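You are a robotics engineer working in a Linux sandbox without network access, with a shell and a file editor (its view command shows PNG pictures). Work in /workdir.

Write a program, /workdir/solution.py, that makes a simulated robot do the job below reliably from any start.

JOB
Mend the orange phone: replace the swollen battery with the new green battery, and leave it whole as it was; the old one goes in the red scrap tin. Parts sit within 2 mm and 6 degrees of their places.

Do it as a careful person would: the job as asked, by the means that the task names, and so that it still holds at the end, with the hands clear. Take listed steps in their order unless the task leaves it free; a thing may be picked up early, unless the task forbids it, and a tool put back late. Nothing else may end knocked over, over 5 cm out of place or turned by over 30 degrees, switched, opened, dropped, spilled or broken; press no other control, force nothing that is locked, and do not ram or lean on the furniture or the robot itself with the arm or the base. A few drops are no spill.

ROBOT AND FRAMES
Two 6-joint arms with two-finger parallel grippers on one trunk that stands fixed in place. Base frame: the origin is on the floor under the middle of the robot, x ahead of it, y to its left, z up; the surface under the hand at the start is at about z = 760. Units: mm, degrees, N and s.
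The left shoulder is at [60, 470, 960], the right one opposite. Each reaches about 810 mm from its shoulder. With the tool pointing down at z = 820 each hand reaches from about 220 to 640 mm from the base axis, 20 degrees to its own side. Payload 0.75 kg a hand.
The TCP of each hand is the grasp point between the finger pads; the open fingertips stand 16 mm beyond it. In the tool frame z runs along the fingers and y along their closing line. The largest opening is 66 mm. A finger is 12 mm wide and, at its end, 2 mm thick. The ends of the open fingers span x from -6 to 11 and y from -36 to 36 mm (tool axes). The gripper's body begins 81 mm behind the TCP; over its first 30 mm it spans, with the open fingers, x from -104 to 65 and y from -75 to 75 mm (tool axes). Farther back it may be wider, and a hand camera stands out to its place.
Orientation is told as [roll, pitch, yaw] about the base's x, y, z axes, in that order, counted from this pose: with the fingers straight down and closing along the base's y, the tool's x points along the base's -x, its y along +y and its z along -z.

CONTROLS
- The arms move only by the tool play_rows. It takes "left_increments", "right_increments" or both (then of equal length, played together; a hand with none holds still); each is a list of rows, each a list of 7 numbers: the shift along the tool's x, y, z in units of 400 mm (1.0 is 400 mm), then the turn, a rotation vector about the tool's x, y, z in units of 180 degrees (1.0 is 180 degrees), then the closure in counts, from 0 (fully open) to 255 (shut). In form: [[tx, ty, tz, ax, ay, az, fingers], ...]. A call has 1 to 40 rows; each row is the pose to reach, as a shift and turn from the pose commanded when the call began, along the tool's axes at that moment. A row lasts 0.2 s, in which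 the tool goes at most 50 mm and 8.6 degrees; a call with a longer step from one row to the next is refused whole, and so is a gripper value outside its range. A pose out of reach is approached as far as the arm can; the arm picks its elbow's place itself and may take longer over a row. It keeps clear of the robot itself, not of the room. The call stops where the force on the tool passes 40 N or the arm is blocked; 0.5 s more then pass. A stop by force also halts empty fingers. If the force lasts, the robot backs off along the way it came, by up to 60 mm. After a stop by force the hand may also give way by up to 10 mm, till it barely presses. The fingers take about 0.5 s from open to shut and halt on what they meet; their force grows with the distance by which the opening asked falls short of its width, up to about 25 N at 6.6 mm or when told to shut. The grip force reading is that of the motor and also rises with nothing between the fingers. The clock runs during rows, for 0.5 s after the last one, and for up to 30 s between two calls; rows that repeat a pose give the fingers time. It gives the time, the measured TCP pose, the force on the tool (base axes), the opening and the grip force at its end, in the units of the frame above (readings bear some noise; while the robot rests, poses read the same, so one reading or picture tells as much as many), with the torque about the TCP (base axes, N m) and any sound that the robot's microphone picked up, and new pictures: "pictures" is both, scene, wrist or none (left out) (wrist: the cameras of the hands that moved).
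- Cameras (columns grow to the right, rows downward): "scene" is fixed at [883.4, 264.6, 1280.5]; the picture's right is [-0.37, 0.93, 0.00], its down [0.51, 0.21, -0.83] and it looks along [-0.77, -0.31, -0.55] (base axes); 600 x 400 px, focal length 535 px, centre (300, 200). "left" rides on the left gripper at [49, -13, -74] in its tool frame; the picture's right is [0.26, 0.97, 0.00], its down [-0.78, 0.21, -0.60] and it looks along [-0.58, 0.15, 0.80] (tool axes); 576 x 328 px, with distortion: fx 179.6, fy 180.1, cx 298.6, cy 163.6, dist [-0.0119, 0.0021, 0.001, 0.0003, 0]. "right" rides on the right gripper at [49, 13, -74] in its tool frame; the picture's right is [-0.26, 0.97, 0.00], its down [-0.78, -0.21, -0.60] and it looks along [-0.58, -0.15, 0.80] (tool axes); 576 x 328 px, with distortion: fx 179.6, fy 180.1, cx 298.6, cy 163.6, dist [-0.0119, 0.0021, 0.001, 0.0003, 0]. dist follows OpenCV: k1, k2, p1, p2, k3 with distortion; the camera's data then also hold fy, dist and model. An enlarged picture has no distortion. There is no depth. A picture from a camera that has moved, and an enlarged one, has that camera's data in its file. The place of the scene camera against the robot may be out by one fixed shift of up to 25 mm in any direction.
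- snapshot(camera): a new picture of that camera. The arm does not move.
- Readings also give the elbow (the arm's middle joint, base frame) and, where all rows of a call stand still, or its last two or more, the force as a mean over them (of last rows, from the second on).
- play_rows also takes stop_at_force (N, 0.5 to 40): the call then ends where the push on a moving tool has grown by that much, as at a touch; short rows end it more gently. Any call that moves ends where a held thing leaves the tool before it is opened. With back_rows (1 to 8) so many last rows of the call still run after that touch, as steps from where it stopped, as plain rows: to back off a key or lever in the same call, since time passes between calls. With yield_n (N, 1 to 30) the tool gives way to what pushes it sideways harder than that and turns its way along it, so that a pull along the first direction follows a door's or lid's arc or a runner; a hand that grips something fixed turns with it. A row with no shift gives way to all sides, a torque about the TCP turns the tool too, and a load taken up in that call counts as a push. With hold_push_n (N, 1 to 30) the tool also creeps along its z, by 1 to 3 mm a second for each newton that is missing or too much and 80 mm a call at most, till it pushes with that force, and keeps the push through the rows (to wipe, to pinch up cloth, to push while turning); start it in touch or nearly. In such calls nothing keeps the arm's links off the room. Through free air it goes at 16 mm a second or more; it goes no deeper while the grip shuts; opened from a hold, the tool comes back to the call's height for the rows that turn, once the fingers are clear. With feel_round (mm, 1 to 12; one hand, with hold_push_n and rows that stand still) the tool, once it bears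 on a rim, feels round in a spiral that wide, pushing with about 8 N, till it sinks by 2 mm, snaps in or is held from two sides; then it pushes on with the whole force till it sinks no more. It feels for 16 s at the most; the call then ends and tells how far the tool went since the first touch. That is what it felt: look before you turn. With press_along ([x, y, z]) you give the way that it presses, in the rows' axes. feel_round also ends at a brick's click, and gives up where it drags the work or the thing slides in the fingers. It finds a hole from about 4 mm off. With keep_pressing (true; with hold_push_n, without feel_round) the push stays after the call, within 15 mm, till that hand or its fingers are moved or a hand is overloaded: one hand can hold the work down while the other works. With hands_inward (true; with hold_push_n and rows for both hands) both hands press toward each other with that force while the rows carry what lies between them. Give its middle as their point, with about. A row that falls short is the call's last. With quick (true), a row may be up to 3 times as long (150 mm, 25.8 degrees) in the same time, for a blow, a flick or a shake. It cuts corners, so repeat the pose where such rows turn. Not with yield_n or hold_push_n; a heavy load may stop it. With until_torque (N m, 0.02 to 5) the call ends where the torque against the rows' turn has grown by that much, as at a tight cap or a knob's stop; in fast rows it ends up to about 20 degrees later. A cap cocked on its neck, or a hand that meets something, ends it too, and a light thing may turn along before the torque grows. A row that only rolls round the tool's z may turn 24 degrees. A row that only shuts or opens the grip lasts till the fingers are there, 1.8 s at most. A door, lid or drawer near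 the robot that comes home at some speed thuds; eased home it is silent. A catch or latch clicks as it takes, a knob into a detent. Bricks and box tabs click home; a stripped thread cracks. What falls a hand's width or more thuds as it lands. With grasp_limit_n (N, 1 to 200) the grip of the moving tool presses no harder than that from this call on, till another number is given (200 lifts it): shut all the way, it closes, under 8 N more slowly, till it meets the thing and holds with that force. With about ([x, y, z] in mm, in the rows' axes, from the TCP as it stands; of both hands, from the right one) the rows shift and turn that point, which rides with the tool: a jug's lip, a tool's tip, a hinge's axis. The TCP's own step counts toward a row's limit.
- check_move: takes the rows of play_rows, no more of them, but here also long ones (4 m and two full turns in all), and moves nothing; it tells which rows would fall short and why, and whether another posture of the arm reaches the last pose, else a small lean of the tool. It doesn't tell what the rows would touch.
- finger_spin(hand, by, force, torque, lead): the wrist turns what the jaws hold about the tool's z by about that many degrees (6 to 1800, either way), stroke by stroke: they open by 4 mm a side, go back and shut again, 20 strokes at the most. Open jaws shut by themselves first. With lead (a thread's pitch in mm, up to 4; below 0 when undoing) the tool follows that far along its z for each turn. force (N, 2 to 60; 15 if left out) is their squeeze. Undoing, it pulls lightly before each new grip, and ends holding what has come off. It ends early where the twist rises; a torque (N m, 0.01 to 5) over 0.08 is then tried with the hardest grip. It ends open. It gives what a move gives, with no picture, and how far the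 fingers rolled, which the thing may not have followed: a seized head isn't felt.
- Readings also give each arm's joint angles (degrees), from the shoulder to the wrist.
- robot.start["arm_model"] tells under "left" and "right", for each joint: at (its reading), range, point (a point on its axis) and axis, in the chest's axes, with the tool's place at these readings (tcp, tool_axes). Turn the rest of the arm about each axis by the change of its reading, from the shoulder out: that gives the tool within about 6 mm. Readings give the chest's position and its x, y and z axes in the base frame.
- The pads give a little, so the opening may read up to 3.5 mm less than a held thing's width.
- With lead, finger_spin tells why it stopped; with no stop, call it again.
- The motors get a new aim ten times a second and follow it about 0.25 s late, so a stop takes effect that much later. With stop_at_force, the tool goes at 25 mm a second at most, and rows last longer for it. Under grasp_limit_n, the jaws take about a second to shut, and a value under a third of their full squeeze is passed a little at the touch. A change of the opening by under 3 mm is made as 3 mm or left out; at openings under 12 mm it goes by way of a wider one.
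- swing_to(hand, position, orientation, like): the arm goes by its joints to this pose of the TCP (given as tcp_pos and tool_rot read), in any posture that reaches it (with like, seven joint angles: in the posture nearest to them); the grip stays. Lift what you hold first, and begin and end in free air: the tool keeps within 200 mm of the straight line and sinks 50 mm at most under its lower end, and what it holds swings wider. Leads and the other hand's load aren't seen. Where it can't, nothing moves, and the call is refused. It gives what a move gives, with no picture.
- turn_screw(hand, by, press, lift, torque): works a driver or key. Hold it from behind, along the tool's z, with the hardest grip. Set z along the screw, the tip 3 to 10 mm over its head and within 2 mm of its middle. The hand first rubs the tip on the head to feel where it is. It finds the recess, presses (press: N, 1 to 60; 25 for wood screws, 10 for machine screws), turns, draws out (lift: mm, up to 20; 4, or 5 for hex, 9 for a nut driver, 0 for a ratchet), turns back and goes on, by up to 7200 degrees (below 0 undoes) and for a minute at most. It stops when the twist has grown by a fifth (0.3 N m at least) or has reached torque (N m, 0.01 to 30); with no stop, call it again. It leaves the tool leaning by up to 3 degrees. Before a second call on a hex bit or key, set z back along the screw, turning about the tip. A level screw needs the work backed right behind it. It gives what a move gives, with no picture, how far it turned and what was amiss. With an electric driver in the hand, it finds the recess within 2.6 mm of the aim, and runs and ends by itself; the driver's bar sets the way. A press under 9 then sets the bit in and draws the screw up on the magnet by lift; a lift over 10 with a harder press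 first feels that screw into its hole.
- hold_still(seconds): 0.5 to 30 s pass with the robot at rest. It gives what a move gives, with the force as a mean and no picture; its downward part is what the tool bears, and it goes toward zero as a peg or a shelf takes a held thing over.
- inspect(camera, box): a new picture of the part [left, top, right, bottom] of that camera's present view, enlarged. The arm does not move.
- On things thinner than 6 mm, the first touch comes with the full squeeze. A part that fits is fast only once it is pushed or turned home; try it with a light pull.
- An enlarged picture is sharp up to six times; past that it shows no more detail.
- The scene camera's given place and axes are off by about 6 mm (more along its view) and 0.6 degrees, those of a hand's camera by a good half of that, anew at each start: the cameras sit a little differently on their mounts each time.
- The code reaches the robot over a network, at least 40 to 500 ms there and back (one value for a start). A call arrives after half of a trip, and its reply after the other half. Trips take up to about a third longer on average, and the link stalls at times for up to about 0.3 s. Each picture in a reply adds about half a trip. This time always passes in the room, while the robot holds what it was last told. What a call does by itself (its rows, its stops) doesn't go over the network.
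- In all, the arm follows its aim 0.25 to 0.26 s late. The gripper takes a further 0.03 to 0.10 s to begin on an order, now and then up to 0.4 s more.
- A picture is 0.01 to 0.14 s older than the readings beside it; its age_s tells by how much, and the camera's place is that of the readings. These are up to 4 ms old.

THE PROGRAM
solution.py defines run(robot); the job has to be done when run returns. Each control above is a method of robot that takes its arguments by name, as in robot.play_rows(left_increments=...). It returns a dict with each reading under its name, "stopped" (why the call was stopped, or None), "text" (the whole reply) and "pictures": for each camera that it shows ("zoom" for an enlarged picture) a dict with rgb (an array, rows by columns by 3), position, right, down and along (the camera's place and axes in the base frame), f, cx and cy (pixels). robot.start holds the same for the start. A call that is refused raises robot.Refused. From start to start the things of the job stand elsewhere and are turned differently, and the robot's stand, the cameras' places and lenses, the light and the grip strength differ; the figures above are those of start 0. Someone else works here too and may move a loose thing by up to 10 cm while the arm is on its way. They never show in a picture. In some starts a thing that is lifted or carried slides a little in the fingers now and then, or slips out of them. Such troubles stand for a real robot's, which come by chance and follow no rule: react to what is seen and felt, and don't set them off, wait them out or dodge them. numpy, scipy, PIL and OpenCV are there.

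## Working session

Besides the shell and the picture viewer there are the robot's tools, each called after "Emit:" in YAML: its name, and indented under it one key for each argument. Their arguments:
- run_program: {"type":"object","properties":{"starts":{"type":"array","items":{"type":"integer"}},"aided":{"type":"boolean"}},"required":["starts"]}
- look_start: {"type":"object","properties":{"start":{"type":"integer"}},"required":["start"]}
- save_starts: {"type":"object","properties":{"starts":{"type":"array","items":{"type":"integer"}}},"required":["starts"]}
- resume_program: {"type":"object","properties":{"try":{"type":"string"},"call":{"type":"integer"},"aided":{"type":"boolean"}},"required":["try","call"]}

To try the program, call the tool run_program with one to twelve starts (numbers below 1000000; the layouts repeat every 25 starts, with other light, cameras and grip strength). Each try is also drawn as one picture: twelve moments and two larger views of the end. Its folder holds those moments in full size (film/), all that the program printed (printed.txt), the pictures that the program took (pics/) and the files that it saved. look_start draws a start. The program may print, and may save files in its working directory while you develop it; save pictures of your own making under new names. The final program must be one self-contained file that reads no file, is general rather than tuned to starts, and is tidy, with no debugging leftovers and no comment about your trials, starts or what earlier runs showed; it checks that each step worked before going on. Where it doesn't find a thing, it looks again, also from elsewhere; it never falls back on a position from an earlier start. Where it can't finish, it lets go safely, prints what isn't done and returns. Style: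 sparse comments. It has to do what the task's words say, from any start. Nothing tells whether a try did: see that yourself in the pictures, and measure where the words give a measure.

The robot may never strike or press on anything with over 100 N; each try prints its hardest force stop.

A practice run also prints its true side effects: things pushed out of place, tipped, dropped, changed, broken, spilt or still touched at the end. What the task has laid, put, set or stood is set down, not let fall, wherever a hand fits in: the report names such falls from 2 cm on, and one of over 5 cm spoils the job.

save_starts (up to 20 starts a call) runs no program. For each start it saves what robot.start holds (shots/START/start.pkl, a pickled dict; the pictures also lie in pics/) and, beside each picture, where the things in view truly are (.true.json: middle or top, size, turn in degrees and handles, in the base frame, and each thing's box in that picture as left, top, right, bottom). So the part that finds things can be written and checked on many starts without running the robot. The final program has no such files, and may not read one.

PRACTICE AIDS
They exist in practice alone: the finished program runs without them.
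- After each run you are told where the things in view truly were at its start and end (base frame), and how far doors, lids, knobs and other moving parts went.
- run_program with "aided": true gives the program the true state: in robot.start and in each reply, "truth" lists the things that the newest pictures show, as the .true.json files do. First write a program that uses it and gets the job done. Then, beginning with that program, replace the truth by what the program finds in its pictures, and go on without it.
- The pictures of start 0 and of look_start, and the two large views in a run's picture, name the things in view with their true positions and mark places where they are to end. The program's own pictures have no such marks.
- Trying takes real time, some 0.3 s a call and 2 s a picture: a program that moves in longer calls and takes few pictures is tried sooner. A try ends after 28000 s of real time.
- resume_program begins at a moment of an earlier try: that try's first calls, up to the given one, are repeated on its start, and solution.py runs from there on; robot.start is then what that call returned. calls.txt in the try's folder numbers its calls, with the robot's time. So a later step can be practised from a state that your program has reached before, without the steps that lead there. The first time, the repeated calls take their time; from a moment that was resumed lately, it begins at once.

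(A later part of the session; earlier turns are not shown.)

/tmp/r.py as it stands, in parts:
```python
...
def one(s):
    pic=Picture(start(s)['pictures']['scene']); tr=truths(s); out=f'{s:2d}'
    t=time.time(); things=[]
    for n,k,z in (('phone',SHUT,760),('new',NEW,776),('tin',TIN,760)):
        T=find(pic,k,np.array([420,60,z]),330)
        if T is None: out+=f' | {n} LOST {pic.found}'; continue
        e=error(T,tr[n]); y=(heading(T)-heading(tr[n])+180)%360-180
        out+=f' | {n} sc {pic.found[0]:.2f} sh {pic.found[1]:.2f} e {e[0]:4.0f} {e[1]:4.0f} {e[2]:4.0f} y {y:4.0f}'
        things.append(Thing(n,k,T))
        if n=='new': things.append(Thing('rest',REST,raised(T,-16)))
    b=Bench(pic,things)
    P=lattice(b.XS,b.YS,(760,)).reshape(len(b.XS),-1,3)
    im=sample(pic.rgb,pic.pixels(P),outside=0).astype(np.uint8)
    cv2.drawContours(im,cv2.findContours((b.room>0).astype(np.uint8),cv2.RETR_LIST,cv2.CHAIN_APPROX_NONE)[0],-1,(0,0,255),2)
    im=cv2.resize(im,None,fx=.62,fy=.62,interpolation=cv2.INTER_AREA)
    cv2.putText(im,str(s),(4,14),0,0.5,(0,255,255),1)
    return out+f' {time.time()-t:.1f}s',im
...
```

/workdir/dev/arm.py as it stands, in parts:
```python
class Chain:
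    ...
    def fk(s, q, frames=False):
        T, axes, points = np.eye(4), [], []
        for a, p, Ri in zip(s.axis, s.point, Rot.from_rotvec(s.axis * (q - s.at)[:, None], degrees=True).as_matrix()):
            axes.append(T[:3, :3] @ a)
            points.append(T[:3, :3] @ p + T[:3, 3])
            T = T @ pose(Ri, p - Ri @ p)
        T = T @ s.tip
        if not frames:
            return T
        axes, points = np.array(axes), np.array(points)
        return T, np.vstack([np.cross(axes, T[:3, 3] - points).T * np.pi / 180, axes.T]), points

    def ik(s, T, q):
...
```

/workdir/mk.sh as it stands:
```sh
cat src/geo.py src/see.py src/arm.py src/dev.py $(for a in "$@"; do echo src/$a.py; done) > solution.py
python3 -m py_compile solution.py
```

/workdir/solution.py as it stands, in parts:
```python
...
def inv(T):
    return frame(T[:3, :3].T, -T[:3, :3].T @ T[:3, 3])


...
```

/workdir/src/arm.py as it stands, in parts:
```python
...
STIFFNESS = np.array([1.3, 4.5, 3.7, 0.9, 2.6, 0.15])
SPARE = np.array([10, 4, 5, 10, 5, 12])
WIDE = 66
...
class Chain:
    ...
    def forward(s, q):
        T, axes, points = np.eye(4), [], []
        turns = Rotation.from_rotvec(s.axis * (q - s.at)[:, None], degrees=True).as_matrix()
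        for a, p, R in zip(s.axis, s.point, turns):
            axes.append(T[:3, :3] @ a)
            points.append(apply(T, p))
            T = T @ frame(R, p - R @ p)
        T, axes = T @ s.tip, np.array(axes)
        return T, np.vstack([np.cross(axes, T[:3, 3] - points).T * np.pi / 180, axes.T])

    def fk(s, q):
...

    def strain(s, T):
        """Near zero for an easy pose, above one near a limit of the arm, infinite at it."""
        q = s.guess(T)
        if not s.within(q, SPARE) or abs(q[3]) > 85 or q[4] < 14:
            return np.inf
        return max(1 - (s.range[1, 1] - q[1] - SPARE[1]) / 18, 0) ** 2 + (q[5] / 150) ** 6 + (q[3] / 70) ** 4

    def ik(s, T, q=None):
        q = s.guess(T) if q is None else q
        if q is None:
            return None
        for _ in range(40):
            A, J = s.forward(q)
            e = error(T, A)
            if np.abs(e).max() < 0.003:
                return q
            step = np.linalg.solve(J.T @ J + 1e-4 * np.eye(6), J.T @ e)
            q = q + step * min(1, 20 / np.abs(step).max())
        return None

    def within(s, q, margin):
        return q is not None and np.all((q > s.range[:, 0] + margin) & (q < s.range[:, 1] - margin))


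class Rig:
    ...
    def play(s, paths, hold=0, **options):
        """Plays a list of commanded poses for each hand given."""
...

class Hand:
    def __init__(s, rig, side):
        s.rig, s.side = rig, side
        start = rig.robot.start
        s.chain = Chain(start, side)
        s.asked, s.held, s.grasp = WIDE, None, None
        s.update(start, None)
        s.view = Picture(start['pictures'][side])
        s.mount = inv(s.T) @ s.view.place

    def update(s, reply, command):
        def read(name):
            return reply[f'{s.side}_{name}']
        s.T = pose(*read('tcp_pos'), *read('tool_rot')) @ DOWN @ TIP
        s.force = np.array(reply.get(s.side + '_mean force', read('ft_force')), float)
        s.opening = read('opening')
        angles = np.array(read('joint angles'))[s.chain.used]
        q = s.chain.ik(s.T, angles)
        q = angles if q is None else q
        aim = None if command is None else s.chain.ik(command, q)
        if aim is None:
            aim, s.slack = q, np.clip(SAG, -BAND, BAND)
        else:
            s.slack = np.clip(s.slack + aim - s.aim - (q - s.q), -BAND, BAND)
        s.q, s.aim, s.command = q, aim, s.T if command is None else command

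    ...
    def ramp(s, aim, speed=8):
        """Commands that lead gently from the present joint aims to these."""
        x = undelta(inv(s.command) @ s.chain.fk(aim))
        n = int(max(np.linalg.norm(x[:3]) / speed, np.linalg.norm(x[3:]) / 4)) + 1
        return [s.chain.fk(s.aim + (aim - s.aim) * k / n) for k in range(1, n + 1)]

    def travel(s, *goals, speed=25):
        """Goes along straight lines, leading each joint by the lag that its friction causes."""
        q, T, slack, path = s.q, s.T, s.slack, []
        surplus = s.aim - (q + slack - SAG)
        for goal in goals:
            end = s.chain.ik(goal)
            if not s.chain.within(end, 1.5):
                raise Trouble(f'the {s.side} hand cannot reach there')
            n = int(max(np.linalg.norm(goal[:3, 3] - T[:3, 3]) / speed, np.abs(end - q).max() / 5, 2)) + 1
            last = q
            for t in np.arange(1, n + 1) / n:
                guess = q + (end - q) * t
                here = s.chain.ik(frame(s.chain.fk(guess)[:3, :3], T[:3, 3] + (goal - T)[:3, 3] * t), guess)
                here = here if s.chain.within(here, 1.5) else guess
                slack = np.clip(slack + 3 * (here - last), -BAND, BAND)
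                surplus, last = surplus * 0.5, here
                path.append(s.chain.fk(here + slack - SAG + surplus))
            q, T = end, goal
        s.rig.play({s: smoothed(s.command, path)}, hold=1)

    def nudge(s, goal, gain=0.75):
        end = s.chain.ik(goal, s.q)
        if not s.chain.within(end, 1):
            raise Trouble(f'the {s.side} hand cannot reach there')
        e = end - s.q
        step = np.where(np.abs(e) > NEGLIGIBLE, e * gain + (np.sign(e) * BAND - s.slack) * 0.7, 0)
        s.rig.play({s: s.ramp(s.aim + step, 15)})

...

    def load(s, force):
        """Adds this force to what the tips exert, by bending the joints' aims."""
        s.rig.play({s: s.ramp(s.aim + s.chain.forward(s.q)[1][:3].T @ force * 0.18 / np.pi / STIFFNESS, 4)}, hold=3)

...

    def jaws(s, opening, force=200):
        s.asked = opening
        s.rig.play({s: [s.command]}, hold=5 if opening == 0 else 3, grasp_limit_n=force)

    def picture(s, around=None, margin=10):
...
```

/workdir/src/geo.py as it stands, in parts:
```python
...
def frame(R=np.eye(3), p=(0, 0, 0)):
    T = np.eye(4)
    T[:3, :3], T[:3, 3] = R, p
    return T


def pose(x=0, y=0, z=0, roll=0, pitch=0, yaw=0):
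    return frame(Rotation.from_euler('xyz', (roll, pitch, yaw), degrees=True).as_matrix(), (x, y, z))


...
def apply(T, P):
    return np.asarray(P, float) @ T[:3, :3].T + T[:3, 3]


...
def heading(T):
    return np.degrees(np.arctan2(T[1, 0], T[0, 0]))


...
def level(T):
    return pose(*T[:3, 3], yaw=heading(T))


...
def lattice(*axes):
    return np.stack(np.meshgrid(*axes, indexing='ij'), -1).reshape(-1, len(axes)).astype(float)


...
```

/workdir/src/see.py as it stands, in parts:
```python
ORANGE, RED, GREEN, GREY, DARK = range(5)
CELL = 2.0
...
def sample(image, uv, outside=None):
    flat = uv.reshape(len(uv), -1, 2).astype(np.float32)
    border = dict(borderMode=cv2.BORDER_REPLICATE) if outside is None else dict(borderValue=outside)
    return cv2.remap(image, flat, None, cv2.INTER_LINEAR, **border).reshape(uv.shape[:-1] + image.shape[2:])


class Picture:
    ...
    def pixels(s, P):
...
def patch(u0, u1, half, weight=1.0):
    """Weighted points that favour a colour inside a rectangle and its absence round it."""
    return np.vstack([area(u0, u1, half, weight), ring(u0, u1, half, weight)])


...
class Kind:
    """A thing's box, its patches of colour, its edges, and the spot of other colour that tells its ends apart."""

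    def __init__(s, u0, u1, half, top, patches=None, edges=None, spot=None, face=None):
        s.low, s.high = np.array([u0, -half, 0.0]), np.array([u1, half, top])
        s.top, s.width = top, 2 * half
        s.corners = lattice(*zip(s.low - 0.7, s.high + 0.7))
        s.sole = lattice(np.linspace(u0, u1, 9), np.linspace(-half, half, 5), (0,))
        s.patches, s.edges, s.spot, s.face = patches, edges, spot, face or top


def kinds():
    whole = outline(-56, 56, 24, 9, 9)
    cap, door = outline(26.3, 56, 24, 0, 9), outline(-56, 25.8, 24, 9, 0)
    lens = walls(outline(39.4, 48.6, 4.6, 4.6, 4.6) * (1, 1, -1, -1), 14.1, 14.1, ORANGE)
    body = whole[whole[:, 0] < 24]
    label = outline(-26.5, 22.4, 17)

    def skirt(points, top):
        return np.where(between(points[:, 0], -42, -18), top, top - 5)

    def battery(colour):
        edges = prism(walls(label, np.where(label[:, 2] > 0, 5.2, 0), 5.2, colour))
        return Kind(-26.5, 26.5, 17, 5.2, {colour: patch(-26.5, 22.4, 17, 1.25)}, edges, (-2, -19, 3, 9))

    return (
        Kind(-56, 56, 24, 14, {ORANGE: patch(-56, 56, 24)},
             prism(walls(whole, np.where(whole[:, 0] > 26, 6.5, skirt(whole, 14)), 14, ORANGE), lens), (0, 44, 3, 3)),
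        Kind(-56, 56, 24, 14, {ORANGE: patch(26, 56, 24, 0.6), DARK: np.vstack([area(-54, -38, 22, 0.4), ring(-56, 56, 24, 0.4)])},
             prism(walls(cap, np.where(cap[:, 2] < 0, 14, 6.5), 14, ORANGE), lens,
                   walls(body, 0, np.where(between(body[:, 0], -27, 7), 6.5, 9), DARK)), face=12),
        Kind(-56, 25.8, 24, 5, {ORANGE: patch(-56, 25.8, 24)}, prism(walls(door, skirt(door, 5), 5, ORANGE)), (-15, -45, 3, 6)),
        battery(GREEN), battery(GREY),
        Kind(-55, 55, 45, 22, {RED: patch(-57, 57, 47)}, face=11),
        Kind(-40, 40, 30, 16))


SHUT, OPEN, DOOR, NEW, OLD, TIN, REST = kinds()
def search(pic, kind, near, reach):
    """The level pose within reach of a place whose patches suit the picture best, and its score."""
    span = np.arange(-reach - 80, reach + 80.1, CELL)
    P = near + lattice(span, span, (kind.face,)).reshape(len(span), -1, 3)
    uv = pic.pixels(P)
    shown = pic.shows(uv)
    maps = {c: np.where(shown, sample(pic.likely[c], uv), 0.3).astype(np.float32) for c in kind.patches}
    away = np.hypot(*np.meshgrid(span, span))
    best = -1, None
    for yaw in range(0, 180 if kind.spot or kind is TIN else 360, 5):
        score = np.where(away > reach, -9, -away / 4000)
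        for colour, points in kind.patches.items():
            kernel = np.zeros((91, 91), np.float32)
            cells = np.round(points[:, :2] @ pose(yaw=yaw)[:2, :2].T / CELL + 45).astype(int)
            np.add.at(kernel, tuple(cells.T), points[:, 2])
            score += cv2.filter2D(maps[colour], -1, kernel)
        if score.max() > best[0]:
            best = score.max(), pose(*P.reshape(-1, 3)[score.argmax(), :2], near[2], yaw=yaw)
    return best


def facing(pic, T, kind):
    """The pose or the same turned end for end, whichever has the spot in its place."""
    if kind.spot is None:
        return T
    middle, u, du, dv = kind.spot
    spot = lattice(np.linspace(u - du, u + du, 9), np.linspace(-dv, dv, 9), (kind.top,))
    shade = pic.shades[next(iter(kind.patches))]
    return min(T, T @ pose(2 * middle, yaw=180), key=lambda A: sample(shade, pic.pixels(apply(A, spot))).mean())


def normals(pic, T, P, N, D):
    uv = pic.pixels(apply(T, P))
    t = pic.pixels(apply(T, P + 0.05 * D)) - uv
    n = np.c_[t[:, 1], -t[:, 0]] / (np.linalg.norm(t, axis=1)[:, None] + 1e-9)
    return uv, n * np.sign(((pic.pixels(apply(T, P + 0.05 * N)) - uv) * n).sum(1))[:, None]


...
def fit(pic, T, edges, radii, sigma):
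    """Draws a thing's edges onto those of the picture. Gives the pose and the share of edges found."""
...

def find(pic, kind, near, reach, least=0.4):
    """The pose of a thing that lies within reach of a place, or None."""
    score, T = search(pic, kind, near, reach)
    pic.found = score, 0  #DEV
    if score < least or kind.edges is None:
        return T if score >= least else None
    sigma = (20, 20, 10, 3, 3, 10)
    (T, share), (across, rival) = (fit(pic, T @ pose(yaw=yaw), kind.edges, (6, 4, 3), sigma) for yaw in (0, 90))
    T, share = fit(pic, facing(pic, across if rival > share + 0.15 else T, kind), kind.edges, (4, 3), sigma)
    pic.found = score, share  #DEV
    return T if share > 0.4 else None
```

```bash
cd /workdir && python3 - <<'E'
import re
def sub(path, old, new, count=1):
    s=open(path).read()
    assert old in s, (path, old)
    open(path,'w').write(s.replace(old,new,count))

# ---- arm.py: true-up of the hand's frame
A='src/arm.py'
sub(A,"""        return T, np.vstack([np.cross(axes, T[:3, 3] - points).T * np.pi / 180, axes.T])
""","""        return T, np.vstack([np.cross(axes, T[:3, 3] - points).T * np.pi / 180, axes.T]), points
""")
sub(A,"A, J = s.forward(q)","A, J, _ = s.forward(q)")
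sub(A,"""class Hand:
    def __init__""","""class Hand:
    \"\"\"T is the fingertips' pose: the motors' reading, put right in lean and height by what the camera saw.\"\"\"

    def __init__""")
sub(A,"s.asked, s.held, s.grasp = WIDE, None, None\n","s.asked, s.skew, s.lift = WIDE, np.eye(3), 0\n")
sub(A,"""    def update(s, reply, command):""","""    @property
    def T(s):
        return frame(s.skew @ s.reading[:3, :3], s.reading[:3, 3] + (0, 0, s.lift))

    def raw(s, T):
        return frame(s.skew.T @ T[:3, :3], T[:3, 3] - (0, 0, s.lift))

    def true_up(s, T):
        \"\"\"Takes the measure from a thing seen flat on the bench, and gives its pose anew.\"\"\"
        seen = inv(s.T) @ T
        s.skew = level(T)[:3, :3] @ T[:3, :3].T @ s.skew
        s.lift += BENCH - (s.T @ seen)[2, 3]
        return s.T @ seen

    def strain(s, *poses):
        return s.chain.strain([s.raw(T) for T in poses])

    def update(s, reply, command):""")
sub(A,"s.T = pose(*read('tcp_pos')","s.reading = pose(*read('tcp_pos')")
sub(A,"q = s.chain.ik(s.T, angles)","q = s.chain.ik(s.reading, angles)")
sub(A,"q, aim, s.T if command is None else command","q, aim, s.reading if command is None else command")
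sub(A,"q, T, slack, path = s.q, s.T, s.slack, []","q, T, slack, path = s.q, s.reading, s.slack, []")
sub(A,"        for goal in goals:\n","        for goal in map(s.raw, goals):\n")
sub(A,"end = s.chain.ik(goal, s.q)","end = s.chain.ik(s.raw(goal), s.q)")
s=open(A).read()
i=s.index("    def strain(s, T):"); j=s.index("    def ik(s, T")
s=s[:i]+'''    def strain(s, poses):
        """Near zero for easy poses, above one near a limit of the arm or with much turning between them."""
        cost, twists = 0, []
        for q in map(s.guess, poses):
            if not s.within(q, SPARE) or abs(q[3]) > 85 or q[4] < 14:
                return np.inf
            cost += max(1 - (s.range[1, 1] - q[1] - SPARE[1]) / 18, 0) ** 2 + 0.5 * (q[5] / 150) ** 8 + (q[3] / 70) ** 4
            twists.append(q[5] - q[0])
        return cost + (np.ptp(twists) / 170) ** 4

'''+s[j:]
s=s.replace("""    def load(s, force):
        \"\"\"Adds this force to what the tips exert, by bending the joints' aims.\"\"\"
        s.rig.play({s: s.ramp(s.aim + s.chain.forward(s.q)[1][:3].T @ force * 0.18 / np.pi / STIFFNESS, 4)}, hold=3)""",
"""    def load(s, force):
        \"\"\"Adds this upward force to what the tips exert, by bending the joints' aims.\"\"\"
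        s.rig.play({s: s.ramp(s.aim + s.chain.forward(s.q)[1][2] * force * 0.18 / np.pi / STIFFNESS, 4)}, hold=3)""")
s=s.replace("""    def jaws(s, opening, force=200):
        s.asked = opening
        s.rig.play({s: [s.command]}, hold=5 if opening == 0 else 3, grasp_limit_n=force)
""","""    def jaws(s, opening):
        s.asked = opening
        s.rig.play({s: [s.command]}, hold=5 if opening == 0 else 3)

    def grips(s, kind):
        return abs(s.opening + 0.5 - kind.width) < 3
""")
open(A,'w').write(s)

# ---- see.py: facing by spot or by likeness
S='src/see.py'
sub(S,'''    """A thing's box, its patches of colour, its edges, and the spot of other colour that tells its ends apart."""

    def __init__(s, u0, u1, half, top, patches=None, edges=None, spot=None, face=None):''',
'''    """A thing's box, patches of colour and edges; if it looks the same turned about a middle, a spot may tell."""

    def __init__(s, u0, u1, half, top, patches=None, edges=None, middle=None, spot=None, face=None):''')
sub(S,"s.patches, s.edges, s.spot, s.face = patches, edges, spot, face or top","s.patches, s.edges, s.middle, s.spot, s.face = patches, edges, middle, spot, face or top")
sub(S,"    def battery(colour):","    def battery(colour, spot):")
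sub(S,"edges, (-2, -19, 3, 9))","edges, -2, spot)")
sub(S,"lens), (0, 44, 3, 3)),","lens), 0, (44, 3, 3)),")
sub(S,"ORANGE)), (-15, -45, 3, 6)),","ORANGE)), -15, (-45, 3, 6)),")
sub(S,"battery(GREEN), battery(GREY),","battery(GREEN, (-19, 3, 9)), battery(GREY, None),")
sub(S,"{RED: patch(-57, 57, 47)}, face=11)","{RED: patch(-57, 57, 47)}, middle=0, face=11)")
sub(S,"180 if kind.spot or kind is TIN else 360","360 if kind.middle is None else 180")
s=open(S).read()
i=s.index("def facing("); j=s.index("def normals(")
s=s[:i]+'''def facing(pic, T, kind, like):
    """The pose or the same end for end: whichever has the spot in its place, else the one more like another."""
    both = [T] if kind.middle is None else [T, T @ pose(2 * kind.middle, yaw=180)]
    if kind.spot is None:
        return max(both, key=lambda A: A[:3, 0] @ like[:3, 0])
    u, du, dv = kind.spot
    spot = lattice(np.linspace(u - du, u + du, 9), np.linspace(-dv, dv, 9), (kind.top,))
    shade = pic.shades[next(iter(kind.patches))]
    return min(both, key=lambda A: sample(shade, pic.pixels(apply(A, spot))).mean())


'''+s[j:]
i=s.index("def find(")
s=s[:i]+'''def find(pic, kind, near, reach):
    """The pose of a thing that lies within reach of another pose, or None."""
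    score, T = search(pic, kind, near[:3, 3], reach)
    pic.found = score, 0  #DEV
    if score < 0.4:
        return None
    if kind.edges is None:
        return facing(pic, T, kind, near)
    sigma = (20, 20, 10, 3, 3, 10)
    (T, share), (across, rival) = (fit(pic, T @ pose(yaw=yaw), kind.edges, (6, 4, 3), sigma) for yaw in (0, 90))
    T, share = fit(pic, facing(pic, across if rival > share + 0.15 else T, kind, near), kind.edges, (4, 3), sigma)
    pic.found = score, share  #DEV
    return T if share > 0.4 else None
'''
open(S,'w').write(s)
E
cat > src/bench.py <<'E'


class Thing:
    """A thing where it was last seen; `place` is its pose in the hand or the phone that has it, if any."""

    def __init__(s, name, kind, z=BENCH, grips=(), seat=None, pull=None):
        s.name, s.kind, s.grips, s.seat, s.pull = name, kind, grips, seat, pull
        s.within, s.place, s.misses = None, pose(420, 60, z), 1

    @property
    def T(s):
        return s.place if s.within is None else s.within.T @ s.place

    @T.setter
    def T(s, T):
        s.place = T if s.within is None else inv(s.within.T) @ T

    def pass_to(s, within):
        T, s.within = s.T, within
        s.T = T

    def box(s):
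        return apply(s.T, s.kind.corners)

    def gap(s, P):
        """The distance of points from the thing's box, below zero inside it."""
        local = apply(inv(level(s.T)), P)
        out = np.maximum(s.kind.low - local, local - s.kind.high)
        out[..., 2] = local[..., 2] - s.kind.top
        return np.linalg.norm(np.maximum(out, 0), axis=-1) + np.minimum(out.max(-1), 0)

    def covers(s, T):
        return s.gap(np.r_[T[:2, 3], BENCH]) < 0


def moved(A, B):
    return np.linalg.norm((A - B)[:2, 3]) > 22 or abs(heading(inv(level(A)) @ level(B))) > 15


def cast(eye, P, z):
    """Where points appear at this height, seen from the eye."""
    return eye + (P - eye) * (z - eye[2]) / (P[..., 2:] - eye[2])


def square(n):
    return np.ones((n, n), np.uint8)


class Bench:
    """A map of how far each place on the bench is from its edge and from clutter."""
    XS, YS = np.arange(150, 700, CELL), np.arange(-450, 520, CELL)

    def __init__(s, pic, things):
        P = lattice(s.XS, s.YS, (BENCH,)).reshape(len(s.XS), -1, 3)
        rgb = cv2.medianBlur(sample(pic.rgb, pic.pixels(P), outside=0), 5)
        total = rgb.sum(-1) + 30
        covered = np.zeros(total.shape, np.uint8)
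        for thing in things:
            cells = s.cells(cast(pic.place[:3, 3], thing.box(), BENCH))
            cv2.fillConvexPoly(covered, cv2.convexHull(cells.astype(np.int32)), 1)
        beside = (cv2.dilate(covered, square(31)) > 0) & (total > 60)
        covered = cv2.dilate(covered, square(17)) > 0
        beside &= ~covered
        hue, light = (rgb[..., 0] - rgb[..., 1]) / total, total / np.median(total[beside])
        even = cv2.morphologyEx(light, cv2.MORPH_GRADIENT, square(5)) < 0.2
        bare = even & (light > 0.68) & (np.abs(hue - np.median(hue[beside])) < 0.05)
        labels = cv2.connectedComponents(cv2.morphologyEx((bare | covered).astype(np.uint8), cv2.MORPH_OPEN, square(9)))[1]
        bare = labels == np.bincount(labels[covered]).argmax()
        holes = cv2.connectedComponents((~bare).astype(np.uint8))[1]
        bare |= ~np.isin(holes, holes[cv2.erode((~bare).astype(np.uint8), square(8)) > 0])
        hull = np.zeros(total.shape, np.uint8)
        cv2.fillConvexPoly(hull, cv2.convexHull(np.argwhere(bare & ~covered)[:, ::-1].astype(np.int32)), 1)
        s.room = cv2.distanceTransform(np.pad(hull * bare, 1), cv2.DIST_L2, 5)[1:-1, 1:-1] * CELL
        s.ends = s.YS[np.flatnonzero(hull.any(0))[[0, -1]]]

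    def cells(s, P):
        return (P[..., 1::-1] - (s.YS[0], s.XS[0])) / CELL

    def margin(s, P):
        return sample(s.room, s.cells(P), outside=0)
E
sed -i "s/T=find(pic,k,np.array(\[420,60,z\]),330)/T=find(pic,k,pose(420,60,z),330)/; s/things.append(Thing(n,k,T))/things.append(Thing(n,k)); things[-1].T=level(T)/; s/if n=='new': things.append(Thing('rest',REST,raised(T,-16)))/if n=='new': things.append(Thing('rest',REST)); things[-1].T=raised(level(T),-16)/; s/^print('.n'.join.*; sheet/print([x[0] for x in r if 'LOST' in x[0]]); sheet/" /tmp/r.py && python3 /tmp/r.py; ls runs/024*/pics runs/025*/pics runs/027*/pics | head -120
```

```text
[]
runs/024_start0/pics:
076_zoom.json
076_zoom.png
087_right.json
087_right.png
089_right.json
089_right.png
092_zoom.json
092_zoom.png
105_zoom.json
105_zoom.png
107_zoom.json
107_zoom.png
110_zoom.json
110_zoom.png
114_zoom.json
114_zoom.png
116_zoom.json
116_zoom.png
120_right.json
120_right.png
122_left.json
122_left.png

runs/025_start0/pics:
124_left.json
124_left.png
131_left.json
131_left.png
140_left.json
140_left.png
146_zoom.json
146_zoom.png
148_zoom.json
148_zoom.png
157_zoom.json
157_zoom.png
159_zoom.json
159_zoom.png
163_zoom.json
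163_zoom.png
166_zoom.json
166_zoom.png
169_zoom.json
169_zoom.png
179_zoom.json
179_zoom.png
182_zoom.json
182_zoom.png
187_zoom.json
187_zoom.png

runs/027_start0/pics:
190_zoom.json
190_zoom.png
195_zoom.json
195_zoom.png
198_zoom.json
198_zoom.png
202_zoom.json
202_zoom.png
204_zoom.json
204_zoom.png
208_zoom.json
208_zoom.png
211_zoom.json
211_zoom.png
217_zoom.json
217_zoom.png
225_zoom.json
225_zoom.png
234_zoom.json
234_zoom.png
238_zoom.json
238_zoom.png
```

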